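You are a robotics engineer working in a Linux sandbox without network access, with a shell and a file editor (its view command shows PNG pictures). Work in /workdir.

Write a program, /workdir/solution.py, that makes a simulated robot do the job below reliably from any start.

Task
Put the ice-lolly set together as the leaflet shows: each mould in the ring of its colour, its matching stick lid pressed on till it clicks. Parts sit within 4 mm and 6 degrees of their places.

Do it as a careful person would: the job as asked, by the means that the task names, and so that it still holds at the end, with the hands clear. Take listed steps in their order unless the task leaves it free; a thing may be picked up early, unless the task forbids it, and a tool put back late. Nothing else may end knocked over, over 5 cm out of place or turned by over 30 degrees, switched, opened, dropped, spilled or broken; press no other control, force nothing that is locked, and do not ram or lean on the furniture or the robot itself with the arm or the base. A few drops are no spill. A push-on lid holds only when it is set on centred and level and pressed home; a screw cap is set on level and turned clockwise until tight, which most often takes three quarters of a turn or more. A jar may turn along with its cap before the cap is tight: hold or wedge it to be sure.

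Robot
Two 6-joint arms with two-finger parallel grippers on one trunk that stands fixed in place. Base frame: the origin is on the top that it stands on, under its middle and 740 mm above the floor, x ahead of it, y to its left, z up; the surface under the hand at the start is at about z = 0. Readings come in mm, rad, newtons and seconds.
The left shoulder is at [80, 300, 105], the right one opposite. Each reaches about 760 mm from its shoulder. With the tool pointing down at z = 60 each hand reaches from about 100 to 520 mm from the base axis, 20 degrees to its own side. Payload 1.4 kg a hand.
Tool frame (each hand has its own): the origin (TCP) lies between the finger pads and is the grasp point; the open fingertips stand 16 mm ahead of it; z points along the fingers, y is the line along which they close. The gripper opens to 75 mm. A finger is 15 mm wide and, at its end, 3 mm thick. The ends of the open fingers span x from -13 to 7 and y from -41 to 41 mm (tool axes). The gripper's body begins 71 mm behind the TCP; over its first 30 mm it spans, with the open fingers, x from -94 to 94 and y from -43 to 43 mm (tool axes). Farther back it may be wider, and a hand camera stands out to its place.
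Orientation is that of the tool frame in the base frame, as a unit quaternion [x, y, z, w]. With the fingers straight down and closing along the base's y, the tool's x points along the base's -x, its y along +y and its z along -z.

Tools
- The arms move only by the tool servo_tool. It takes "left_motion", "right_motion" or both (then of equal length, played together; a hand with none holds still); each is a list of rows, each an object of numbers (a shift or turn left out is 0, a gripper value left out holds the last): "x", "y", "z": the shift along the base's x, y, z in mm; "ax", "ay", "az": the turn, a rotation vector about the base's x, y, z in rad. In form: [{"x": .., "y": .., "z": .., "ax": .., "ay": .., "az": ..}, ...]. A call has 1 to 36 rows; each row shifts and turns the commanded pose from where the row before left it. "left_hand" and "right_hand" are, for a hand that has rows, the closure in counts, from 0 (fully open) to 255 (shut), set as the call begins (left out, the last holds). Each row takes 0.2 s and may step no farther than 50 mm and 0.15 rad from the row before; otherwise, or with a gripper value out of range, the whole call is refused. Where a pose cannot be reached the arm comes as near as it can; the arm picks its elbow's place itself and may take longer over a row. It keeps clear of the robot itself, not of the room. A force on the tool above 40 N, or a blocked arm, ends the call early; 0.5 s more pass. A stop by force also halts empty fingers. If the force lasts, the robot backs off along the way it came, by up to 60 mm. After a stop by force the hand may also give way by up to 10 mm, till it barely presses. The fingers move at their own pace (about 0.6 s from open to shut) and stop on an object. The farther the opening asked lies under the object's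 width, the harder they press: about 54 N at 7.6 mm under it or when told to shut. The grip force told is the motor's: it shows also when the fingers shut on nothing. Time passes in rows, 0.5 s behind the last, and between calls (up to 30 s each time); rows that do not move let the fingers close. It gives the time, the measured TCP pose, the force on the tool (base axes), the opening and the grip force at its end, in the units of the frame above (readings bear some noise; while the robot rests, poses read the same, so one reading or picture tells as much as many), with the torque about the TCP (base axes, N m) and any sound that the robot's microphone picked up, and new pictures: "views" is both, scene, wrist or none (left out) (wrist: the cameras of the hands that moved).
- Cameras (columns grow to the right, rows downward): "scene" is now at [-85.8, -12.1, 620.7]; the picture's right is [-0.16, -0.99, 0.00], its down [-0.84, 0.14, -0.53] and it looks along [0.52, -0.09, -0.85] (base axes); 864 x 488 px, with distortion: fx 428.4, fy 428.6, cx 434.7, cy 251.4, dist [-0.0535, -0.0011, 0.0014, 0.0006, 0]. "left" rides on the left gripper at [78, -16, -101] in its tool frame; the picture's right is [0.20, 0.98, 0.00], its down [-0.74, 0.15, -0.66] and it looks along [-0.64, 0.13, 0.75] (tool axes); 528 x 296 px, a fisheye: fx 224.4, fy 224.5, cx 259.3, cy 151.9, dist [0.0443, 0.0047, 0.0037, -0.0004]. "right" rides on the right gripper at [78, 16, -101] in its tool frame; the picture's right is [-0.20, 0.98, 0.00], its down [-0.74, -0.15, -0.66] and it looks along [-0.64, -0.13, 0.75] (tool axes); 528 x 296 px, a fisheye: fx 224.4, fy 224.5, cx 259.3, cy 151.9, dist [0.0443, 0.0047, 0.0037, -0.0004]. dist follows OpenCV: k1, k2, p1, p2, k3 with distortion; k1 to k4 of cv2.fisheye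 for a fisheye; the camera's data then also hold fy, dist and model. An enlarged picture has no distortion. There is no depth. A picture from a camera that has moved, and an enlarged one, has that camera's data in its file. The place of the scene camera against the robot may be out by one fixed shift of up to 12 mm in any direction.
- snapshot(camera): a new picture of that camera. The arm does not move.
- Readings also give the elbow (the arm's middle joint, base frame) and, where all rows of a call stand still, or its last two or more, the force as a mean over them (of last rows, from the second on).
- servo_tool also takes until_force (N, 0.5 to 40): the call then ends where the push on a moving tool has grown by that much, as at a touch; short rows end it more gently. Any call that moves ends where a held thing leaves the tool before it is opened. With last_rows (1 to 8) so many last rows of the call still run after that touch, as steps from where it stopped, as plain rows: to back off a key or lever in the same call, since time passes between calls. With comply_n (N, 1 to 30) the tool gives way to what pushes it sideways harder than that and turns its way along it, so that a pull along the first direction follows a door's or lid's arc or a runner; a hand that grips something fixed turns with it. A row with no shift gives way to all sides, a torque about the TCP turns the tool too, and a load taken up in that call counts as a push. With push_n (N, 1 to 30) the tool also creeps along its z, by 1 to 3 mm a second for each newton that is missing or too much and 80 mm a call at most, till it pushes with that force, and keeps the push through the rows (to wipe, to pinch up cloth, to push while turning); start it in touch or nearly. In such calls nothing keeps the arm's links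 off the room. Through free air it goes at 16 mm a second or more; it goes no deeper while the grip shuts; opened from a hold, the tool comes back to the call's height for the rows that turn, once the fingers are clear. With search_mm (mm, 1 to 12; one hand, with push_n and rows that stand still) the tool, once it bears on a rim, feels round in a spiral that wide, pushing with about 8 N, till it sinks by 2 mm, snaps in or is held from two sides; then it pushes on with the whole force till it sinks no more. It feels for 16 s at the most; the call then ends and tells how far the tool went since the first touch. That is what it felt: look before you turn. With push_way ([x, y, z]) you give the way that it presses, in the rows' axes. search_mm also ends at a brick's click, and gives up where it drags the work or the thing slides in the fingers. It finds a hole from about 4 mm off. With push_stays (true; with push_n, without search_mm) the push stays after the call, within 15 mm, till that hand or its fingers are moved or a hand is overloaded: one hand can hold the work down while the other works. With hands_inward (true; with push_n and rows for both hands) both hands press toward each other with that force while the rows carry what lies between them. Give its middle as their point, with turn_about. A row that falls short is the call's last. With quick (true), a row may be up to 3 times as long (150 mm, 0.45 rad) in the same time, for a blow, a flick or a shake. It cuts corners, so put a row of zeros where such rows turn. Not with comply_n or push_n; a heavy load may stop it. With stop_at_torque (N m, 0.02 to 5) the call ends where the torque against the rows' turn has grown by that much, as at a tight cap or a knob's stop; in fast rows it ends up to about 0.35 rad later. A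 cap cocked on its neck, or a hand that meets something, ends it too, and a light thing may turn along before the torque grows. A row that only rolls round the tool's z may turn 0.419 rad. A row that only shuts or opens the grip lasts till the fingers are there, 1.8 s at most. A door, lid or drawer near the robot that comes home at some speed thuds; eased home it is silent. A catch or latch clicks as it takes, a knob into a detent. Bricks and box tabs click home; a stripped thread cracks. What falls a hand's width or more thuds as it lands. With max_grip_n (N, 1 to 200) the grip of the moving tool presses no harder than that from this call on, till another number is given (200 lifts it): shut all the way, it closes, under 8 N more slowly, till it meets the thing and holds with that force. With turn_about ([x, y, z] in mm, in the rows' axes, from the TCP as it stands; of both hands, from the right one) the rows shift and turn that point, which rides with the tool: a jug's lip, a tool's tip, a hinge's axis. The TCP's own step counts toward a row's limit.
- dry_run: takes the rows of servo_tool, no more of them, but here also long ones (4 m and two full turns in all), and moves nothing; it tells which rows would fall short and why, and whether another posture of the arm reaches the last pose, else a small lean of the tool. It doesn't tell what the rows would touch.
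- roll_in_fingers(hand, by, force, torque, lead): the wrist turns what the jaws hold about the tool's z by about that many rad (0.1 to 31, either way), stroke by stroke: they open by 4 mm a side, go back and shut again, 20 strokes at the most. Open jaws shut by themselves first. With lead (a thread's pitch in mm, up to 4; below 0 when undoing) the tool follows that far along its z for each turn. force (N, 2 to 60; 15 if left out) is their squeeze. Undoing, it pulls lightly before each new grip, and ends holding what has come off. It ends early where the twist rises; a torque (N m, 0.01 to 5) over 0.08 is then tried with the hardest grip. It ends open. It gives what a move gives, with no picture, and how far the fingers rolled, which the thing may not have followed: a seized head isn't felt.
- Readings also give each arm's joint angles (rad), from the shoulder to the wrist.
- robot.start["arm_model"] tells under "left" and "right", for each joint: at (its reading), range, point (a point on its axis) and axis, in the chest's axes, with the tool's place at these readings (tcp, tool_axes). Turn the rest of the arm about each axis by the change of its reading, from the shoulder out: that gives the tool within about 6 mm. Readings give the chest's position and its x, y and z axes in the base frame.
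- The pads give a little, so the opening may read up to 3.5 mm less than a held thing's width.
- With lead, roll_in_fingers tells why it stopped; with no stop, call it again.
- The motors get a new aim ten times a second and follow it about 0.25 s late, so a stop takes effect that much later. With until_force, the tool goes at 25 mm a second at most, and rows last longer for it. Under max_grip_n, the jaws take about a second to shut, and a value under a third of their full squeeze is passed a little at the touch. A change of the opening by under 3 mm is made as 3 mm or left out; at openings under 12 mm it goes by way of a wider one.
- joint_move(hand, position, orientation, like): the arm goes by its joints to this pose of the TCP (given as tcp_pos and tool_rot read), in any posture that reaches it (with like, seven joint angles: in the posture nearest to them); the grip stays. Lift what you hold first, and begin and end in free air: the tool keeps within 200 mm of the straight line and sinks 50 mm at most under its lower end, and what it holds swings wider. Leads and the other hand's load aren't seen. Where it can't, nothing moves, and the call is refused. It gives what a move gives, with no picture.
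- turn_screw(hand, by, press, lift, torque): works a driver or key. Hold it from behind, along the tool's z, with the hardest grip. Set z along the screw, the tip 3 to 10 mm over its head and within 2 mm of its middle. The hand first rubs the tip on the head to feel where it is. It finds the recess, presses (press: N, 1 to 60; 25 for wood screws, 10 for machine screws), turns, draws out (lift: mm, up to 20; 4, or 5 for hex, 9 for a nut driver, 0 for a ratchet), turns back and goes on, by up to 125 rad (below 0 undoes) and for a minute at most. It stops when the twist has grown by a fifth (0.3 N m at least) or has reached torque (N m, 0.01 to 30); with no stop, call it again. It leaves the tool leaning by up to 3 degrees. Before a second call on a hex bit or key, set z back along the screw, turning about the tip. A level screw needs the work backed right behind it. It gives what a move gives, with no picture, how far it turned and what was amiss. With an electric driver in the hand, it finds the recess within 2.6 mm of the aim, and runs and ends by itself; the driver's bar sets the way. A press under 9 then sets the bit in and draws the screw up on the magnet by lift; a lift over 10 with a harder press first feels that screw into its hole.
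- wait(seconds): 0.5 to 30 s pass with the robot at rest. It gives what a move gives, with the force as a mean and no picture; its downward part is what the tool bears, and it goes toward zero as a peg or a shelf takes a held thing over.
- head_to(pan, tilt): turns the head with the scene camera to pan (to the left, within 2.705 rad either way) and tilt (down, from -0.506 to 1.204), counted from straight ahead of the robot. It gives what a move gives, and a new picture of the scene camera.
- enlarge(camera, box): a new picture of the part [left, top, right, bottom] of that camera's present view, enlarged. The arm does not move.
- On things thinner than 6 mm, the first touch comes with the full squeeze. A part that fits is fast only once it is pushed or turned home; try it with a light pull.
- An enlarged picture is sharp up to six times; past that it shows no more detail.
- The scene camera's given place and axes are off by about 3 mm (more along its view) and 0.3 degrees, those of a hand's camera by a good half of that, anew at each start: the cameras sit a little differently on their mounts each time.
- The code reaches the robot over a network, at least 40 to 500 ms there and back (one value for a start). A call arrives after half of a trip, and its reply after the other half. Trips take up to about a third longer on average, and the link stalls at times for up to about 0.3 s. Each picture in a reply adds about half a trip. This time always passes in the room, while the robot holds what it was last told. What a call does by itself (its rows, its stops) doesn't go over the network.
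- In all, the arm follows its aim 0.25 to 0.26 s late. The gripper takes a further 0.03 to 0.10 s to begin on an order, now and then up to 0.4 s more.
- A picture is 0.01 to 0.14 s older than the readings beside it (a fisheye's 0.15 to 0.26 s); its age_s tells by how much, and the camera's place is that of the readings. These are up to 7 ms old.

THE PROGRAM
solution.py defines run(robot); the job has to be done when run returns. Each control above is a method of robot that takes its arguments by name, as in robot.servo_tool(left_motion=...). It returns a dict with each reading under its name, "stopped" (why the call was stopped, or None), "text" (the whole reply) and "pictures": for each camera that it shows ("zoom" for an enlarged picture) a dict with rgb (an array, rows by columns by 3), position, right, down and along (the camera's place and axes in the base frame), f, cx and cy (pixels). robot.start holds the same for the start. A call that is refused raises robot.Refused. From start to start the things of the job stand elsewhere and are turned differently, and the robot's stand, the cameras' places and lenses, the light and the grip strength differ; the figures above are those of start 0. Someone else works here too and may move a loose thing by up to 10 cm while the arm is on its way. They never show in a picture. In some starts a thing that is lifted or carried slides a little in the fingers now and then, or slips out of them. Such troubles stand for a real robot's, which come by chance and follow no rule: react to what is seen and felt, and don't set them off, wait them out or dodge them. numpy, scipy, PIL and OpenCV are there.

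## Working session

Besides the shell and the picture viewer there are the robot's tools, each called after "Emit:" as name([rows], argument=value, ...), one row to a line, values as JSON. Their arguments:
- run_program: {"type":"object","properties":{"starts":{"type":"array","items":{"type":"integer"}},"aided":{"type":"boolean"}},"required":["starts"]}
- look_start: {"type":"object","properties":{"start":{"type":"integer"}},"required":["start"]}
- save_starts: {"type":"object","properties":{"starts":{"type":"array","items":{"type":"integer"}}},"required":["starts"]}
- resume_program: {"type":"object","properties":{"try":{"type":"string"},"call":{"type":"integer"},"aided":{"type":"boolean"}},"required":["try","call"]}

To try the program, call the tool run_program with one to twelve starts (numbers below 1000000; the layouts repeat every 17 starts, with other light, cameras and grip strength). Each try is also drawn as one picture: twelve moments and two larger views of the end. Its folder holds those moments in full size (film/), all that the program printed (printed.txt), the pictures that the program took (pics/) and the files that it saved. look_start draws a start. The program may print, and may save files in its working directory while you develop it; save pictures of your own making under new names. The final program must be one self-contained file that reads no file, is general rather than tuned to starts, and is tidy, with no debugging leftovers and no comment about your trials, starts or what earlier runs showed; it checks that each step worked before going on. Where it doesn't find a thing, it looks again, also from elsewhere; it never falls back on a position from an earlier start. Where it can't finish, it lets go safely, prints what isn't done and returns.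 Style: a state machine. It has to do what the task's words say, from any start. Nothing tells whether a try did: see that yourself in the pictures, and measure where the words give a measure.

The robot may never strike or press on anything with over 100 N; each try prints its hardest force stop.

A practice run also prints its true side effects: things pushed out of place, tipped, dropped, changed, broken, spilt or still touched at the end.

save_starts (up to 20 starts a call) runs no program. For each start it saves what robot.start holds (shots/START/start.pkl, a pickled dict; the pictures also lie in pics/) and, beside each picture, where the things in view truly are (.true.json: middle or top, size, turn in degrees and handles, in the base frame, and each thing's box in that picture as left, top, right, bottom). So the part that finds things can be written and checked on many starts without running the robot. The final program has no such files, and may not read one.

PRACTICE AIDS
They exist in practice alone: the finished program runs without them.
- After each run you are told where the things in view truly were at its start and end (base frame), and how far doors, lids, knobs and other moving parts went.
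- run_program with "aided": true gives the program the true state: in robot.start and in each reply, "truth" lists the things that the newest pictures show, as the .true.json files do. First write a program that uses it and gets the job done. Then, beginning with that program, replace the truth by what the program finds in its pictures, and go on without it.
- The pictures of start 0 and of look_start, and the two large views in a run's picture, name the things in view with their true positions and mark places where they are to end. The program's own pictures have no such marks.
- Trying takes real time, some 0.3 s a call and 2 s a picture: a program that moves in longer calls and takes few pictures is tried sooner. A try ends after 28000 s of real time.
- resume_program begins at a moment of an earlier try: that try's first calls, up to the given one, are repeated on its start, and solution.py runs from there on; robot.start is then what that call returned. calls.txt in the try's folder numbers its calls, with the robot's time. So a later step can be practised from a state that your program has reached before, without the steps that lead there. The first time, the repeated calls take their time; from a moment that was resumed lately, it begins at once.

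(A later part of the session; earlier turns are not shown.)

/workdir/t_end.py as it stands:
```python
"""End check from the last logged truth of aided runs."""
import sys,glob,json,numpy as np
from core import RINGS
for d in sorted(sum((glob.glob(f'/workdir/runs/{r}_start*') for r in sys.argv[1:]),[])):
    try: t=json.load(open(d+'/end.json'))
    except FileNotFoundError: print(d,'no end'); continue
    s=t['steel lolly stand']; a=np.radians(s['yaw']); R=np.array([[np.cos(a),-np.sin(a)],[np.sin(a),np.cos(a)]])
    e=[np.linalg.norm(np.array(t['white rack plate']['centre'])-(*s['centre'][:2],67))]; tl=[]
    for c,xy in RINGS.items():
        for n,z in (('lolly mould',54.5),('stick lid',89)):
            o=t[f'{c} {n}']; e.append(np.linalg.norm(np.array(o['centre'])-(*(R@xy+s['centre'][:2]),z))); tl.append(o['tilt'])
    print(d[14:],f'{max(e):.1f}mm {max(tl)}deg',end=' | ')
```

Emit:
run_program(starts=[112,113,114,115,116,117,118,119,120,121,122,123], aided=true)

```text
start 112: the program ran to its end; ended at 1130 s after 563 calls; force stops 0; side effects: none; picture: runs/041_start112/film.png
truly, at the start (base frame, mm): steel lolly stand middle [381.0, -77.0, 34.0], turned -90.0 degrees; white rack plate middle [293.0, -456.0, 25.0], turned 95.0 degrees; green lolly mould middle [510.0, 287.0, 51.0], turned 130.0 degrees; purple lolly mould middle [418.0, 208.0, 51.0], turned -91.0 degrees; orange lolly mould middle [517.0, 84.0, 51.0], turned 88.0 degrees; yellow lolly mould middle [228.0, 231.0, 51.0], turned 62.0 degrees; red lolly mould middle [202.0, 157.0, 43.0], turned -93.0 degrees; blue lolly mould middle [625.0, 216.0, 18.0], turned -100.0 degrees; blue stick lid middle [484.0, -303.0, 56.0], turned -82.0 degrees; yellow stick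 lid middle [496.0, -382.0, 56.0], turned -82.0 degrees; red stick lid middle [491.0, -595.0, 24.0], turned -5.0 degrees; orange stick lid middle [413.0, -217.0, 24.0], turned 75.0 degrees; green stick lid middle [421.0, -393.0, 56.0], turned -82.0 degrees; purple stick lid middle [507.0, -635.0, 24.0], turned 158.0 degrees; left mould board middle [378.0, 209.0, 22.0], turned -91.0 degrees; small teal t-shirt middle [369.0, 449.0, 43.0], its own corners (two of the hem, then the upper outer ends) [[363.0, 514.0, 5.0], [372.0, 456.0, 5.0], [263.0, 413.0, 5.0], [444.0, 502.0, 5.0]], the middle of its top edge [347.0, 403.0, 12.0], 16% lying open
truly, at the end (base frame, mm): steel lolly stand middle [381.0, -77.0, 34.0], turned -90.0 degrees; white rack plate middle [382.0, -76.0, 67.0], turned -90.0 degrees; green lolly mould middle [337.0, -11.0, 55.0], turned 82.0 degrees; purple lolly mould middle [337.0, -139.0, 55.0], turned -105.0 degrees; orange lolly mould middle [427.0, -76.0, 55.0], turned 74.0 degrees; yellow lolly mould middle [427.0, -140.0, 55.0], turned 15.0 degrees; red lolly mould middle [429.0, -13.0, 55.0], turned -111.0 degrees; blue lolly mould middle [337.0, -75.0, 55.0], turned 115.0 degrees; blue stick lid middle [337.0, -75.0, 89.0], turned -32.0 degrees; yellow stick lid middle [427.0, -140.0, 89.0], turned -32.0 degrees; red stick lid middle [429.0, -13.0, 89.0], turned -36.0 degrees; orange stick lid middle [427.0, -76.0, 89.0], turned 80.0 degrees; green stick lid middle [337.0, -11.0, 89.0], turned -1.0 degrees; purple stick lid middle [337.0, -139.0, 89.0], turned 162.0 degrees
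calls 563 undone 0 carries 18 troubles 3 real 788s cpu 70s

start 113: the program ran to its end; ended at 1028 s after 475 calls; force stops 0; side effects: none; picture: runs/041_start113/film.png
truly, at the start (base frame, mm): steel lolly stand middle [242.0, -74.0, 34.0], turned -75.0 degrees; white rack plate middle [244.0, -461.0, 25.0], turned 92.0 degrees; green lolly mould middle [473.0, 265.0, 51.0], turned 66.0 degrees; purple lolly mould middle [462.0, 153.0, 51.0], turned 137.0 degrees; orange lolly mould middle [383.0, 18.0, 19.0], turned 158.0 degrees; yellow lolly mould middle [173.0, 278.0, 51.0], turned 92.0 degrees; red lolly mould middle [178.0, 201.0, 51.0], turned 129.0 degrees; blue lolly mould middle [280.0, 145.0, 51.0], turned -90.0 degrees; blue stick lid middle [458.0, -150.0, 24.0], turned 158.0 degrees; yellow stick lid middle [499.0, -639.0, 24.0], turned -79.0 degrees; red stick lid middle [443.0, -446.0, 56.0], turned -90.0 degrees; orange stick lid middle [321.0, -273.0, 32.0], turned -21.0 degrees; green stick lid middle [367.0, -366.0, 56.0], turned -90.0 degrees; purple stick lid middle [368.0, -446.0, 56.0], turned -90.0 degrees; left mould board middle [325.0, 225.0, 22.0], turned -90.0 degrees; small teal t-shirt middle [319.0, 449.0, 43.0], its own corners (two of the hem, then the upper outer ends) [[313.0, 514.0, 5.0], [322.0, 456.0, 5.0], [213.0, 413.0, 5.0], [394.0, 502.0, 5.0]], the middle of its top edge [297.0, 403.0, 12.0], 16% lying open
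truly, at the end (base frame, mm): steel lolly stand middle [242.0, -74.0, 34.0], turned -75.0 degrees; white rack plate middle [242.0, -73.0, 67.0], turned -75.0 degrees; green lolly mould middle [181.0, -22.0, 55.0], turned 0.0 degrees; purple lolly mould middle [214.0, -147.0, 55.0], turned 88.0 degrees; orange lolly mould middle [285.0, -61.0, 55.0], turned -123.0 degrees; yellow lolly mould middle [302.0, -123.0, 55.0], turned 60.0 degrees; red lolly mould middle [270.0, 1.0, 55.0], turned 106.0 degrees; blue lolly mould middle [198.0, -84.0, 55.0], turned -127.0 degrees; blue stick lid middle [198.0, -84.0, 89.0], turned -65.0 degrees; yellow stick lid middle [302.0, -123.0, 89.0], turned 23.0 degrees; red stick lid middle [270.0, 1.0, 89.0], turned -4.0 degrees; orange stick lid middle [285.0, -61.0, 89.0], turned -178.0 degrees; green stick lid middle [181.0, -22.0, 89.0], turned -19.0 degrees; purple stick lid middle [214.0, -147.0, 89.0], turned 13.0 degrees
calls 475 undone 0 carries 17 troubles 0 real 709s cpu 69s

start 114: the program ran to its end; ended at 1148 s after 572 calls; force stops 0; side effects: none; picture: runs/041_start114/film.png
truly, at the start (base frame, mm): steel lolly stand middle [345.0, -80.0, 34.0], turned -90.0 degrees; white rack plate middle [256.0, -379.0, 25.0], turned 84.0 degrees; green lolly mould middle [415.0, 305.0, 51.0], turned -90.0 degrees; purple lolly mould middle [518.0, 199.0, 51.0], turned 50.0 degrees; orange lolly mould middle [492.0, 67.0, 43.0], turned 174.0 degrees; yellow lolly mould middle [269.0, 308.0, 51.0], turned 119.0 degrees; red lolly mould middle [265.0, 199.0, 51.0], turned -87.0 degrees; blue lolly mould middle [330.0, 145.0, 51.0], turned -90.0 degrees; blue stick lid middle [437.0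, -198.0, 24.0], turned 158.0 degrees; yellow stick lid middle [255.0, -610.0, 24.0], turned -100.0 degrees; red stick lid middle [704.0, -522.0, 24.0], turned -65.0 degrees; orange stick lid middle [490.0, -110.0, 24.0], turned -109.0 degrees; green stick lid middle [384.0, -629.0, 24.0], turned 145.0 degrees; purple stick lid middle [422.0, -465.0, 56.0], turned -90.0 degrees; left mould board middle [375.0, 225.0, 22.0], turned -90.0 degrees; right mould board middle [375.0, -385.0, 32.0], turned -90.0 degrees
truly, at the end (base frame, mm): steel lolly stand middle [345.0, -80.0, 34.0], turned -90.0 degrees; white rack plate middle [346.0, -81.0, 67.0], turned -90.0 degrees; green lolly mould middle [300.0, -17.0, 55.0], turned -141.0 degrees; purple lolly mould middle [301.0, -144.0, 55.0], turned 15.0 degrees; orange lolly mould middle [392.0, -80.0, 55.0], turned 153.0 degrees; yellow lolly mould middle [392.0, -145.0, 55.0], turned 21.0 degrees; red lolly mould middle [391.0, -17.0, 55.0], turned -167.0 degrees; blue lolly mould middle [299.0, -81.0, 55.0], turned 179.0 degrees; blue stick lid middle [299.0, -81.0, 89.0], turned -30.0 degrees; yellow stick lid middle [392.0, -145.0, 89.0], turned 14.0 degrees; red stick lid middle [391.0, -17.0, 89.0], turned 130.0 degrees; orange stick lid middle [392.0, -80.0, 89.0], turned -111.0 degrees; green stick lid middle [300.0, -17.0, 89.0], turned -84.0 degrees; purple stick lid middle [301.0, -144.0, 89.0], turned -48.0 degrees
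calls 572 undone 0 carries 20 troubles 3 real 778s cpu 80s

start 115: the program ran to its end; ended at 1304 s after 611 calls; force stops 0; side effects: none; picture: runs/041_start115/film.png
truly, at the start (base frame, mm): steel lolly stand middle [326.0, 43.0, 34.0], turned 178.0 degrees; white rack plate middle [235.0, -321.0, 25.0], turned -99.0 degrees; green lolly mould middle [468.0, 426.0, 51.0], turned 84.0 degrees; purple lolly mould middle [489.0, 337.0, 51.0], turned -72.0 degrees; orange lolly mould middle [499.0, 78.0, 43.0], turned -37.0 degrees; yellow lolly mould middle [276.0, 425.0, 51.0], turned 176.0 degrees; red lolly mould middle [254.0, 342.0, 51.0], turned -24.0 degrees; blue lolly mould middle [315.0, 136.0, 25.0], turned 127.0 degrees; blue stick lid middle [498.0, -104.0, 24.0], turned -131.0 degrees; yellow stick lid middle [418.0, -324.0, 32.0], turned -131.0 degrees; red stick lid middle [493.0, -397.0, 56.0], turned -94.0 degrees; orange stick lid middle [374.0, -185.0, 32.0], turned 92.0 degrees; green stick lid middle [357.0, -392.0, 32.0], turned -71.0 degrees; purple stick lid middle [418.0, -392.0, 56.0], turned -94.0 degrees; right mould board middle [377.0, -309.0, 32.0], turned -94.0 degrees; left mould board middle [375.0, 325.0, 22.0], turned -90.0 degrees
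truly, at the end (base frame, mm): steel lolly stand middle [326.0, 43.0, 34.0], turned 178.0 degrees; white rack plate middle [326.0, 43.0, 67.0], turned 178.0 degrees; green lolly mould middle [392.0, 86.0, 55.0], turned 9.0 degrees; purple lolly mould middle [264.0, 90.0, 55.0], turned -94.0 degrees; orange lolly mould middle [324.0, -4.0, 55.0], turned -47.0 degrees; yellow lolly mould middle [260.0, -1.0, 55.0], turned 47.0 degrees; red lolly mould middle [389.0, -6.0, 55.0], turned -130.0 degrees; blue lolly mould middle [328.0, 90.0, 55.0], turned -136.0 degrees; blue stick lid middle [328.0, 90.0, 89.0], turned 95.0 degrees; yellow stick lid middle [260.0, -1.0, 89.0], turned -147.0 degrees; red stick lid middle [389.0, -6.0, 89.0], turned -34.0 degrees; orange stick lid middle [324.0, -4.0, 89.0], turned -143.0 degrees; green stick lid middle [392.0, 86.0, 89.0], turned -131.0 degrees; purple stick lid middle [264.0, 90.0, 89.0], turned -7.0 degrees
calls 611 undone 0 carries 21 troubles 2 real 936s cpu 130s

start 116: the program ran to its end; ended at 1332 s after 663 calls; force stops 0; side effects: none; picture: runs/041_start116/film.png
truly, at the start (base frame, mm): steel lolly stand middle [270.0, -52.0, 34.0], turned -87.0 degrees; white rack plate middle [222.0, -385.0, 25.0], turned 99.0 degrees; green lolly mould middle [469.0, 308.0, 51.0], turned -39.0 degrees; purple lolly mould middle [458.0, 386.0, 51.0], turned -33.0 degrees; orange lolly mould middle [476.0, 109.0, 43.0], turned -160.0 degrees; yellow lolly mould middle [217.0, 326.0, 51.0], turned -152.0 degrees; red lolly mould middle [218.0, 243.0, 51.0], turned -179.0 degrees; blue lolly mould middle [427.0, 241.0, 51.0], turned -12.0 degrees; blue stick lid middle [450.0, 40.0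, 24.0], turned 53.0 degrees; yellow stick lid middle [476.0, -578.0, 24.0], turned 148.0 degrees; red stick lid middle [369.0, -540.0, 24.0], turned -107.0 degrees; orange stick lid middle [444.0, -160.0, 24.0], turned -161.0 degrees; green stick lid middle [372.0, -335.0, 56.0], turned -90.0 degrees; purple stick lid middle [372.0, -415.0, 56.0], turned -90.0 degrees; left mould board middle [325.0, 275.0, 22.0], turned -90.0 degrees; right mould board middle [325.0, -335.0, 32.0], turned -90.0 degrees
truly, at the end (base frame, mm): steel lolly stand middle [270.0, -52.0, 34.0], turned -87.0 degrees; white rack plate middle [271.0, -53.0, 67.0], turned -87.0 degrees; green lolly mould middle [222.0, 9.0, 55.0], turned 160.0 degrees; purple lolly mould middle [229.0, -119.0, 55.0], turned -162.0 degrees; orange lolly mould middle [316.0, -50.0, 55.0], turned -165.0 degrees; yellow lolly mould middle [320.0, -115.0, 55.0], turned 85.0 degrees; red lolly mould middle [312.0, 13.0, 55.0], turned -157.0 degrees; blue lolly mould middle [226.0, -55.0, 55.0], turned -152.0 degrees; blue stick lid middle [226.0, -55.0, 89.0], turned 157.0 degrees; yellow stick lid middle [320.0, -115.0, 89.0], turned -11.0 degrees; red stick lid middle [312.0, 13.0, 89.0], turned -36.0 degrees; orange stick lid middle [316.0, -50.0, 89.0], turned -127.0 degrees; green stick lid middle [222.0, 9.0, 89.0], turned -15.0 degrees; purple stick lid middle [229.0, -119.0, 89.0], turned 3.0 degrees
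calls 663 undone 0 carries 24 troubles 5 real 902s cpu 101s

start 117: the program ran to its end; ended at 1103 s after 484 calls; force stops 0; side effects: none; picture: runs/041_start117/film.png
truly, at the start (base frame, mm): steel lolly stand middle [316.0, 36.0, 34.0], turned 0.0 degrees; white rack plate middle [295.0, -268.0, 25.0], turned -85.0 degrees; green lolly mould middle [476.0, 373.0, 51.0], turned 78.0 degrees; purple lolly mould middle [415.0, 325.0, 51.0], turned -90.0 degrees; orange lolly mould middle [385.0, 133.0, 24.0], turned 20.0 degrees; yellow lolly mould middle [270.0, 432.0, 51.0], turned 145.0 degrees; red lolly mould middle [248.0, 349.0, 51.0], turned 66.0 degrees; blue lolly mould middle [478.0, 264.0, 51.0], turned -86.0 degrees; blue stick lid middle [492.0, -16.0, 24.0], turned 119.0 degrees; yellow stick lid middle [492.0, -251.0, 56.0], turned -85.0 degrees; red stick lid middle [565.0, -367.0, 24.0], turned -6.0 degrees; orange stick lid middle [410.0, -178.0, 56.0], turned -85.0 degrees; green stick lid middle [417.0, -258.0, 56.0], turned -85.0 degrees; purple stick lid middle [424.0, -337.0, 56.0], turned -85.0 degrees; right mould board middle [370.0, -262.0, 32.0], turned -85.0 degrees; left mould board middle [375.0, 325.0, 22.0], turned -90.0 degrees
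truly, at the end (base frame, mm): steel lolly stand middle [316.0, 36.0, 34.0], turned 0.0 degrees; white rack plate middle [316.0, 37.0, 67.0], turned 0.0 degrees; green lolly mould middle [253.0, -8.0, 55.0], turned 107.0 degrees; purple lolly mould middle [379.0, -9.0, 55.0], turned -135.0 degrees; orange lolly mould middle [317.0, 83.0, 55.0], turned 75.0 degrees; yellow lolly mould middle [381.0, 83.0, 55.0], turned 15.0 degrees; red lolly mould middle [251.0, 83.0, 55.0], turned -15.0 degrees; blue lolly mould middle [316.0, -8.0, 55.0], turned -117.0 degrees; blue stick lid middle [316.0, -8.0, 89.0], turned -97.0 degrees; yellow stick lid middle [381.0, 83.0, 89.0], turned -17.0 degrees; red stick lid middle [251.0, 83.0, 89.0], turned -76.0 degrees; orange stick lid middle [317.0, 83.0, 89.0], turned -49.0 degrees; green stick lid middle [253.0, -8.0, 89.0], turned -38.0 degrees; purple stick lid middle [379.0, -9.0, 89.0], turned -30.0 degrees
calls 484 undone 0 carries 18 troubles 1 real 698s cpu 56s

start 118: the program ran to its end; ended at 1214 s after 556 calls; force stops 0; side effects: none; picture: runs/041_start118/film.png
truly, at the start (base frame, mm): steel lolly stand middle [381.0, 9.0, 34.0], turned 158.0 degrees; white rack plate middle [246.0, -279.0, 25.0], turned 177.0 degrees; green lolly mould middle [524.0, 263.0, 51.0], turned -9.0 degrees; purple lolly mould middle [516.0, 344.0, 51.0], turned 136.0 degrees; orange lolly mould middle [474.0, 191.0, 51.0], turned 89.0 degrees; yellow lolly mould middle [280.0, 404.0, 51.0], turned -162.0 degrees; red lolly mould middle [235.0, 293.0, 51.0], turned -70.0 degrees; blue lolly mould middle [324.0, 231.0, 51.0], turned -95.0 degrees; blue stick lid middle [497.0, -205.0, 56.0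], turned -90.0 degrees; yellow stick lid middle [497.0, -285.0, 56.0], turned -90.0 degrees; red stick lid middle [559.0, -394.0, 24.0], turned -3.0 degrees; orange stick lid middle [373.0, -159.0, 32.0], turned -141.0 degrees; green stick lid middle [390.0, -373.0, 32.0], turned -27.0 degrees; purple stick lid middle [474.0, -445.0, 24.0], turned -37.0 degrees; right mould board middle [375.0, -285.0, 32.0], turned -90.0 degrees; left mould board middle [375.0, 307.0, 22.0], turned -95.0 degrees
truly, at the end (base frame, mm): steel lolly stand middle [381.0, 9.0, 34.0], turned 158.0 degrees; white rack plate middle [381.0, 10.0, 67.0], turned 158.0 degrees; green lolly mould middle [458.0, 27.0, 55.0], turned -42.0 degrees; purple lolly mould middle [339.0, 76.0, 55.0], turned 112.0 degrees; orange lolly mould middle [364.0, -34.0, 55.0], turned 44.0 degrees; yellow lolly mould middle [305.0, -8.0, 55.0], turned 147.0 degrees; red lolly mould middle [422.0, -58.0, 55.0], turned -62.0 degrees; blue lolly mould middle [399.0, 52.0, 55.0], turned -28.0 degrees; blue stick lid middle [399.0, 52.0, 89.0], turned -55.0 degrees; yellow stick lid middle [305.0, -8.0, 89.0], turned -38.0 degrees; red stick lid middle [422.0, -58.0, 89.0], turned -73.0 degrees; orange stick lid middle [364.0, -34.0, 89.0], turned -174.0 degrees; green stick lid middle [458.0, 27.0, 89.0], turned -124.0 degrees; purple stick lid middle [339.0, 76.0, 89.0], turned -176.0 degrees
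calls 556 undone 0 carries 19 troubles 1 real 807s cpu 69s

start 119: the program ran to its end; ended at 965 s after 494 calls; force stops 0; side effects: none; picture: runs/041_start119/film.png
truly, at the start (base frame, mm): steel lolly stand middle [353.0, -59.0, 34.0], turned 92.0 degrees; white rack plate middle [246.0, -367.0, 25.0], turned -111.0 degrees; green lolly mould middle [490.0, 233.0, 51.0], turned -99.0 degrees; purple lolly mould middle [415.0, 225.0, 51.0], turned -90.0 degrees; orange lolly mould middle [503.0, 124.0, 51.0], turned 50.0 degrees; yellow lolly mould middle [131.0, 140.0, 19.0], turned 90.0 degrees; red lolly mould middle [245.0, 219.0, 51.0], turned 163.0 degrees; blue lolly mould middle [498.0, 307.0, 51.0], turned -89.0 degrees; blue stick lid middle [526.0, -132.0, 24.0], turned -152.0 degrees; yellow stick lid middle [555.0, -363.0, 24.0], turned -26.0 degrees; red stick lid middle [441.0, -552.0, 24.0], turned -120.0 degrees; orange stick lid middle [414.0, -301.0, 56.0], turned -85.0 degrees; green stick lid middle [421.0, -381.0, 56.0], turned -85.0 degrees; purple stick lid middle [429.0, -460.0, 56.0], turned -85.0 degrees; left mould board middle [375.0, 225.0, 22.0], turned -90.0 degrees; small teal t-shirt middle [369.0, 449.0, 43.0], its own corners (two of the hem, then the upper outer ends) [[363.0, 514.0, 5.0], [372.0, 456.0, 5.0], [263.0, 413.0, 5.0], [444.0, 502.0, 5.0]], the middle of its top edge [347.0, 403.0, 12.0], 16% lying open
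truly, at the end (base frame, mm): steel lolly stand middle [353.0, -59.0, 34.0], turned 92.0 degrees; white rack plate middle [354.0, -60.0, 67.0], turned 91.0 degrees; green lolly mould middle [402.0, -123.0, 55.0], turned -98.0 degrees; purple lolly mould middle [398.0, 5.0, 55.0], turned -108.0 degrees; orange lolly mould middle [307.0, -61.0, 55.0], turned -45.0 degrees; yellow lolly mould middle [307.0, 3.0, 55.0], turned -164.0 degrees; red lolly mould middle [310.0, -125.0, 55.0], turned 77.0 degrees; blue lolly mould middle [399.0, -59.0, 55.0], turned -151.0 degrees; blue stick lid middle [399.0, -59.0, 89.0], turned -85.0 degrees; yellow stick lid middle [307.0, 3.0, 89.0], turned -153.0 degrees; red stick lid middle [310.0, -125.0, 89.0], turned 131.0 degrees; orange stick lid middle [307.0, -61.0, 89.0], turned -43.0 degrees; green stick lid middle [402.0, -123.0, 89.0], turned -33.0 degrees; purple stick lid middle [398.0, 5.0, 89.0], turned -5.0 degrees
calls 494 undone 0 carries 17 troubles 2 real 672s cpu 60s

start 120: the program ran to its end; ended at 1169 s after 577 calls; force stops 0; side effects: none; picture: runs/041_start120/film.png
truly, at the start (base frame, mm): steel lolly stand middle [345.0, -80.0, 34.0], turned -90.0 degrees; white rack plate middle [214.0, -420.0, 25.0], turned 96.0 degrees; green lolly mould middle [313.0, 87.0, 51.0], turned -12.0 degrees; purple lolly mould middle [415.0, 225.0, 51.0], turned -90.0 degrees; orange lolly mould middle [415.0, 145.0, 51.0], turned -90.0 degrees; yellow lolly mould middle [266.0, 187.0, 51.0], turned 157.0 degrees; red lolly mould middle [330.0, 225.0, 51.0], turned -90.0 degrees; blue lolly mould middle [497.0, 242.0, 51.0], turned 142.0 degrees; blue stick lid middle [524.0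, -21.0, 24.0], turned 42.0 degrees; yellow stick lid middle [560.0, -406.0, 24.0], turned -38.0 degrees; red stick lid middle [497.0, -465.0, 56.0], turned -90.0 degrees; orange stick lid middle [550.0, -159.0, 24.0], turned -52.0 degrees; green stick lid middle [423.0, -470.0, 30.0], turned 162.0 degrees; purple stick lid middle [553.0, -535.0, 24.0], turned -2.0 degrees; left mould board middle [375.0, 225.0, 22.0], turned -90.0 degrees; small teal t-shirt middle [369.0, 449.0, 43.0], its own corners (two of the hem, then the upper outer ends) [[363.0, 514.0, 5.0], [372.0, 456.0, 5.0], [263.0, 413.0, 5.0], [444.0, 502.0, 5.0]], the middle of its top edge [347.0, 403.0, 12.0], 16% lying open
truly, at the end (base frame, mm): steel lolly stand middle [345.0, -80.0, 34.0], turned -90.0 degrees; white rack plate middle [346.0, -79.0, 67.0], turned -90.0 degrees; green lolly mould middle [300.0, -15.0, 55.0], turned -34.0 degrees; purple lolly mould middle [298.0, -145.0, 55.0], turned -135.0 degrees; orange lolly mould middle [392.0, -80.0, 55.0], turned -121.0 degrees; yellow lolly mould middle [391.0, -144.0, 55.0], turned 132.0 degrees; red lolly mould middle [392.0, -16.0, 55.0], turned 168.0 degrees; blue lolly mould middle [300.0, -79.0, 55.0], turned 105.0 degrees; blue stick lid middle [300.0, -79.0, 89.0], turned -64.0 degrees; yellow stick lid middle [391.0, -144.0, 89.0], turned -110.0 degrees; red stick lid middle [392.0, -16.0, 89.0], turned -32.0 degrees; orange stick lid middle [392.0, -80.0, 89.0], turned 172.0 degrees; green stick lid middle [300.0, -15.0, 89.0], turned -108.0 degrees; purple stick lid middle [298.0, -145.0, 89.0], turned -99.0 degrees
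calls 577 undone 0 carries 19 troubles 3 real 802s cpu 71s

start 121: the program ran to its end; ended at 1156 s after 501 calls; force stops 0; side effects: none; picture: runs/041_start121/film.png
truly, at the start (base frame, mm): steel lolly stand middle [299.0, -79.0, 34.0], turned 76.0 degrees; white rack plate middle [255.0, -432.0, 25.0], turned 83.0 degrees; green lolly mould middle [528.0, 210.0, 51.0], turned -115.0 degrees; purple lolly mould middle [415.0, 225.0, 51.0], turned -90.0 degrees; orange lolly mould middle [511.0, 135.0, 51.0], turned -95.0 degrees; yellow lolly mould middle [266.0, 303.0, 51.0], turned 177.0 degrees; red lolly mould middle [245.0, 218.0, 51.0], turned 81.0 degrees; blue lolly mould middle [330.0, 145.0, 51.0], turned -90.0 degrees; blue stick lid middle [554.0, -152.0, 17.0], turned -128.0 degrees; yellow stick lid middle [494.0, -377.0, 56.0], turned -90.0 degrees; red stick lid middle [552.0, -438.0, 24.0], turned -24.0 degrees; orange stick lid middle [488.0, -110.0, 24.0], turned -173.0 degrees; green stick lid middle [419.0, -378.0, 56.0], turned -90.0 degrees; purple stick lid middle [467.0, -536.0, 24.0], turned -24.0 degrees; left mould board middle [375.0, 225.0, 22.0], turned -90.0 degrees; small teal t-shirt middle [369.0, 449.0, 43.0], its own corners (two of the hem, then the upper outer ends) [[363.0, 514.0, 5.0], [372.0, 456.0, 5.0], [263.0, 413.0, 5.0], [444.0, 502.0, 5.0]], the middle of its top edge [347.0, 403.0, 12.0], 16% lying open
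truly, at the end (base frame, mm): steel lolly stand middle [299.0, -79.0, 34.0], turned 76.0 degrees; white rack plate middle [299.0, -80.0, 67.0], turned 77.0 degrees; green lolly mould middle [329.0, -153.0, 55.0], turned -177.0 degrees; purple lolly mould middle [358.0, -27.0, 55.0], turned -125.0 degrees; orange lolly mould middle [255.0, -69.0, 55.0], turned 151.0 degrees; yellow lolly mould middle [270.0, -6.0, 55.0], turned 68.0 degrees; red lolly mould middle [240.0, -130.0, 55.0], turned 94.0 degrees; blue lolly mould middle [343.0, -91.0, 55.0], turned -119.0 degrees; blue stick lid middle [343.0, -91.0, 89.0], turned -9.0 degrees; yellow stick lid middle [270.0, -6.0, 89.0], turned -18.0 degrees; red stick lid middle [240.0, -130.0, 89.0], turned -167.0 degrees; orange stick lid middle [255.0, -69.0, 89.0], turned -97.0 degrees; green stick lid middle [329.0, -153.0, 89.0], turned -54.0 degrees; purple stick lid middle [358.0, -27.0, 89.0], turned -42.0 degrees
calls 501 undone 0 carries 18 troubles 1 real 767s cpu 73s

start 122: the program ran to its end; ended at 903 s after 463 calls; force stops 0; side effects: none; picture: runs/041_start122/film.png
truly, at the start (base frame, mm): steel lolly stand middle [351.0, -1.0, 34.0], turned 169.0 degrees; white rack plate middle [204.0, -303.0, 25.0], turned -90.0 degrees; green lolly mould middle [451.0, 339.0, 51.0], turned -43.0 degrees; purple lolly mould middle [456.0, 230.0, 51.0], turned 78.0 degrees; orange lolly mould middle [419.0, 161.0, 51.0], turned -140.0 degrees; yellow lolly mould middle [189.0, 376.0, 51.0], turned 124.0 degrees; red lolly mould middle [175.0, 234.0, 51.0], turned -69.0 degrees; blue lolly mould middle [280.0, 195.0, 51.0], turned -90.0 degrees; blue stick lid middle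 [445.0, -156.0, 24.0], turned 114.0 degrees; yellow stick lid middle [573.0, -418.0, 24.0], turned -109.0 degrees; red stick lid middle [404.0, -399.0, 56.0], turned -100.0 degrees; orange stick lid middle [357.0, -229.0, 56.0], turned -100.0 degrees; green stick lid middle [343.0, -308.0, 56.0], turned -100.0 degrees; purple stick lid middle [330.0, -386.0, 56.0], turned -100.0 degrees; right mould board middle [297.0, -300.0, 32.0], turned -100.0 degrees; left mould board middle [325.0, 275.0, 22.0], turned -90.0 degrees
truly, at the end (base frame, mm): steel lolly stand middle [351.0, -1.0, 34.0], turned 169.0 degrees; white rack plate middle [352.0, -2.0, 67.0], turned 169.0 degrees; green lolly mould middle [425.0, 32.0, 55.0], turned -88.0 degrees; purple lolly mould middle [299.0, 55.0, 55.0], turned 38.0 degrees; orange lolly mould middle [344.0, -48.0, 55.0], turned -173.0 degrees; yellow lolly mould middle [282.0, -36.0, 55.0], turned -24.0 degrees; red lolly mould middle [407.0, -59.0, 55.0], turned 171.0 degrees; blue lolly mould middle [361.0, 43.0, 55.0], turned -68.0 degrees; blue stick lid middle [361.0, 43.0, 89.0], turned 161.0 degrees; yellow stick lid middle [282.0, -36.0, 89.0], turned 88.0 degrees; red stick lid middle [407.0, -59.0, 89.0], turned -46.0 degrees; orange stick lid middle [344.0, -48.0, 89.0], turned -92.0 degrees; green stick lid middle [425.0, 32.0, 89.0], turned 3.0 degrees; purple stick lid middle [299.0, 55.0, 89.0], turned 19.0 degrees
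calls 463 undone 0 carries 16 troubles 0 real 623s cpu 48s

start 123: the program ran to its end; ended at 953 s after 490 calls; force stops 0; side effects: none; picture: runs/041_start123/film.png
truly, at the start (base frame, mm): steel lolly stand middle [376.0, -162.0, 34.0], turned -145.0 degrees; white rack plate middle [249.0, -478.0, 25.0], turned 110.0 degrees; green lolly mould middle [415.0, 205.0, 51.0], turned -90.0 degrees; purple lolly mould middle [488.0, 108.0, 51.0], turned -165.0 degrees; orange lolly mould middle [415.0, 45.0, 51.0], turned -90.0 degrees; yellow lolly mould middle [330.0, 205.0, 51.0], turned -90.0 degrees; red lolly mould middle [244.0, 202.0, 51.0], turned -163.0 degrees; blue lolly mould middle [495.0, 181.0, 51.0], turned 52.0 degrees; blue stick lid middle [545.0, -233.0, 24.0], turned -82.0 degrees; yellow stick lid middle [580.0, -459.0, 17.0], turned 73.0 degrees; red stick lid middle [497.0, -565.0, 56.0], turned -90.0 degrees; orange stick lid middle [422.0, -405.0, 56.0], turned -90.0 degrees; green stick lid middle [422.0, -485.0, 56.0], turned -90.0 degrees; purple stick lid middle [422.0, -565.0, 56.0], turned -90.0 degrees; small teal t-shirt middle [366.0, 349.0, 42.0], its own corners (two of the hem, then the upper outer ends) [[363.0, 414.0, 5.0], [372.0, 356.0, 5.0], [263.0, 313.0, 5.0], [444.0, 402.0, 5.0]], the middle of its top edge [346.0, 303.0, 12.0], 17% lying open; washing basket middle [355.0, 355.0, 45.0], turned 180.0 degrees
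truly, at the end (base frame, mm): steel lolly stand middle [376.0, -162.0, 34.0], turned -145.0 degrees; white rack plate middle [377.0, -162.0, 67.0], turned -145.0 degrees; green lolly mould middle [402.0, -88.0, 55.0], turned 153.0 degrees; purple lolly mould middle [298.0, -162.0, 55.0], turned 138.0 degrees; orange lolly mould middle [402.0, -199.0, 55.0], turned -163.0 degrees; yellow lolly mould middle [350.0, -236.0, 55.0], turned 170.0 degrees; red lolly mould middle [456.0, -163.0, 55.0], turned 136.0 degrees; blue lolly mould middle [351.0, -123.0, 55.0], turned -10.0 degrees; blue stick lid middle [351.0, -123.0, 89.0], turned -111.0 degrees; yellow stick lid middle [350.0, -236.0, 89.0], turned -64.0 degrees; red stick lid middle [456.0, -163.0, 89.0], turned -39.0 degrees; orange stick lid middle [402.0, -199.0, 89.0], turned -57.0 degrees; green stick lid middle [402.0, -88.0, 89.0], turned -31.0 degrees; purple stick lid middle [298.0, -162.0, 89.0], turned -31.0 degrees
calls 490 undone 0 carries 17 troubles 0 real 789s cpu 154s
```

```bash
cd /workdir && cp keep/v1.py solution.py; python3 t_end.py 041; echo; for d in runs/041*; do grep "^!!\|ANCHOR" $d/log.txt | sed "s/Trouble//; s/stopped in row [0-9]* ([a-z]* hand): //; s/; the commanded.*//; s/ time:.*//" | cut -c1-110 | sed "s|^|${d:14} |"; done
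```

```text
041_start112 2.9mm 0deg | 041_start113 2.1mm 0deg | 041_start114 2.1mm 0deg | 041_start115 1.4mm 0deg | 041_start116 2.1mm 0deg | 041_start117 2.3mm 0deg | 041_start118 1.8mm 0deg | 041_start119 2.3mm 0deg | 041_start120 1.5mm 0deg | 041_start121 1.6mm 0deg | 041_start122 3.4mm 0deg | 041_start123 2.0mm 0deg | 
112 !! seat_lid ('the purple lid did not go down into its place')
112 !! seat_lid ('the purple lid did not go down into its place')
112 !! seat_lid ('the purple lid did not go down into its place')
114 !! carry ('the right arm was stopped: the held thing left the tool
114 !! grasp ('the fingers closed to 0.0 mm on the red lid')
114 !! carry ('the right arm was stopped: the held thing left the tool
115 !! reach ('the blue mould is not where it was')
115 !! seat_lid ('the orange lid did not go down into its place')
116 !! carry ('the left arm was stopped: the held thing left the tool
116 !! carry ('the left arm was stopped: the held thing left the tool
116 !! carry ('the right arm was stopped: the held thing left the tool
116 !! carry ('the right arm was stopped: the held thing left the tool
116 !! carry ('the left arm was stopped: the held thing left the tool
117 !! carry ('the left arm was stopped: the held thing left the tool
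118 !! seat_plate ('the plate did not go down into its place')
119 !! lay_down ('the right arm was stopped: out of reach')
119 !! recover ('the right arm was stopped: out of reach')
120 !! seat_lid ('the purple lid did not go down into its place')
120 !! seat_lid ('the purple lid did not go down into its place')
120 !! seat_lid ('the purple lid did not go down into its place')
121 !! seat_plate ('the plate did not go down into its place')
```

```bash
cd /workdir && cmp solution.py keep/v1.py && echo same && wc -l solution.py && grep -n "open(\|import \|truth\|pickle\|np.load\|imread\|imwrite" solution.py
```

```text
same
2516 solution.py
7:from copy import copy
8:from itertools import combinations, islice, product
10:import cv2
11:import numpy as np
12:from scipy.optimize import least_squares
13:from scipy.sparse.csgraph import dijkstra
14:from scipy.spatial.transform import Rotation
```

```bash
cd /workdir; cat lt.sh; ls
```

```text
#!/bin/bash
# lt.sh run start [width]: plans, troubles and results only (plain successes folded)
python3 - $@ <<'P'
import sys,re
L=[l.rstrip() for l in open(f'/workdir/runs/{sys.argv[1]}_start{sys.argv[2]}/log.txt')]
w=int(sys.argv[3]) if len(sys.argv)>3 else 130; call=0; out=[]
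for l in L:
    m=re.match(r'> \w+ .*call (\d+)',l)
    if m: call=m.group(1)
    if re.search(r'PLAN|ANCHOR|MOVED|^!!|VERIFIED|  rests|NOT CONF|found|Traceback|Error|^> (search|unload|give_up|let_go|inspect|roll)',l):
        l=re.sub(r' ways .*','',l).replace('np.float64',''); l=re.sub(r'(\d)\.\d*',r'\1',l); l=re.sub(r'\[ +','[',l); l=re.sub(r' +',' ',l).replace("Trouble(","").strip()
        if 'VERIFIED' in l and out and 'PLAN' in out[-1]:
            out[-1]='ok '+' '.join(out[-1].split()[2:4]); continue
        out.append(f'{call} {l}'[:w])
s='\n'.join(out); print(re.sub(r'(?m)^(ok .*)\n(?=ok )',r'\1; ',s))
P
__pycache__
bench.py
bench2.py
build.sh
cal1.pkl
cal1.py
cal2.py
cal3.py
cal4.pkl
cal4.py
cams.pkl
core.py
core_prev.py
dev.py
dv.py
e1.py
e2.py
e3.py
e_a.py
e_b.py
ed.py
exp.py
keep
lg.sh
lt.sh
mont.py
pics
runs
shots
solution.py
solution_stub.py
src
start0
sv.py
t1.py
t13.py
t13b.py
t13c.py
t13d.py
t13e.py
t_a.py
t_b.py
t_b1.py
t_b2.py
t_b3.py
t_b4.py
t_begin.py
t_c.py
t_d.py
t_dbg.py
t_edge.py
t_end.py
t_furn.py
t_gap.py
t_list.py
t_look.py
t_park.py
t_parts.py
t_pinch.py
t_plan.py
t_press.py
t_rack.py
t_rake.py
t_rake2.py
t_ray.py
t_rel.py
t_rel2.py
t_roll.py
t_room.py
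t_set.py
t_stat.py
t_stop.py
t_wall.py
t_world.py
tau.py
tg.py
tl.py
tl2.py
tl3.py
tq.py
tw.py
v
```

```bash
cd /workdir && ./lt.sh 041 112 150; echo ------; ./lt.sh 041 120 150; wc -l src/*
```

```text
ok plate [293; ok yellow mould; ok orange mould
121 PLAN red mould [202 157 42] t0 right w42 lean 30 r0 to SEAT
137 MOVED red lolly mould [427, -12, 69] -> [427, -13, 55] t 0 call 138
139 VERIFIED red mould [427 -12 54] t0
ok purple mould
166 PLAN blue mould [626 215 18] t85 left w36 lean 120 r1 to [191 115 21] t86
177 > unload blue mould call 177
188 MOVED blue lolly mould [231, 6, 24] -> [240, 3, 19] t 86 call 189
190 rests blue mould [241 3 21] t87
ok blue mould; ok green mould; ok yellow lid
272 PLAN orange lid [414 -217 24 ] t113 right w8 lean 112 r2 to [310 -408 28] t71
288 rests orange lid [307 -402 26] t71
ok orange lid
320 PLAN red lid [492 -595 24] t112 right w16 lean -75 r1 to [232 -34 20] t71
337 rests red lid [235 -27 16] t71
ok red lid
368 PLAN purple lid [509 -636 24 ] t112 right w8 lean -57 r0 to PINCH
379 > unload purple lid call 379
387 rests purple lid [133 -167 25] t113
391 PLAN purple lid [133 -167 25] t113 right w16 lean 75 r1 to SEAT
406 !! seat_lid 'the purple lid did not go down into its place')
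428 !! seat_lid 'the purple lid did not go down into its place')
449 !! seat_lid 'the purple lid did not go down into its place')
459 > unload purple lid call 459
469 rests purple lid [449 -586 16] t68
ok purple lid; ok blue lid; ok green lid
------
ok plate [214; ok yellow mould
96 PLAN orange mould [416 145 50] t0 left w42 lean 30 r0 to SEAT
114 MOVED orange lolly mould [390, -82, 68] -> [391, -82, 55] t 0 call 115
116 VERIFIED orange mould [391 -80 54] t0
119 PLAN red mould [331 225 50] t0 left w42 lean 30 r0 to SEAT
137 MOVED red lolly mould [390, -18, 68] -> [392, -18, 55] t 0 call 138
139 VERIFIED red mould [391 -16 54] t0
ok purple mould; ok blue mould; ok green mould
219 > inspect yellow lid call 219
219 found yellow lid [562 -406 24] t113
222 PLAN yellow lid [562 -406 24] t113 right w43 lean 135 r1 to [156 -464 21] t112
241 rests yellow lid [150 -464 24] t113
ok yellow lid
273 PLAN orange lid [551 -159 24] t113 right w43 lean -90 r1 to [288 -403 28] t71
285 > unload orange lid call 285
292 rests orange lid [133 -504 18] t70
ok orange lid; ok red lid
344 > inspect purple lid call 344
344 found purple lid [569 -530 17] t71 unsure
347 > inspect purple lid call 347
347 found purple lid [553 -534 24] t113
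350 PLAN purple lid [553 -534 24] t113 right w8 lean -157 r0 to [162 -512 21 ] t112
366 rests purple lid [157 -513 25] t113
370 PLAN purple lid [157 -513 25] t113 right w16 lean 83 r1 to SEAT
382 !! seat_lid 'the purple lid did not go down into its place')
400 !! seat_lid 'the purple lid did not go down into its place')
417 !! seat_lid 'the purple lid did not go down into its place')
423 > unload purple lid call 423
432 rests purple lid [546 -166 18] t70
ok purple lid
463 PLAN blue lid [524 -20 24] t113 left w16 lean 98 r2 to [529 -100 20] t71
485 rests blue lid [529 -92 16] t71
ok blue lid
517 PLAN green lid [422 -469 30] t89 right w16 lean -30 r1 to [538 -66 20] t71
538 rests green lid [538 -60 18] t71
ok green lid
   291 src/old_vision.txt
   178 src/p1_geometry.py
   221 src/p2_shapes.py
   278 src/p3_vision.py
   382 src/p4_finding.py
   282 src/p5_arm.py
   490 src/p6_planning.py
   685 src/p7_job.py
  2807 total
```

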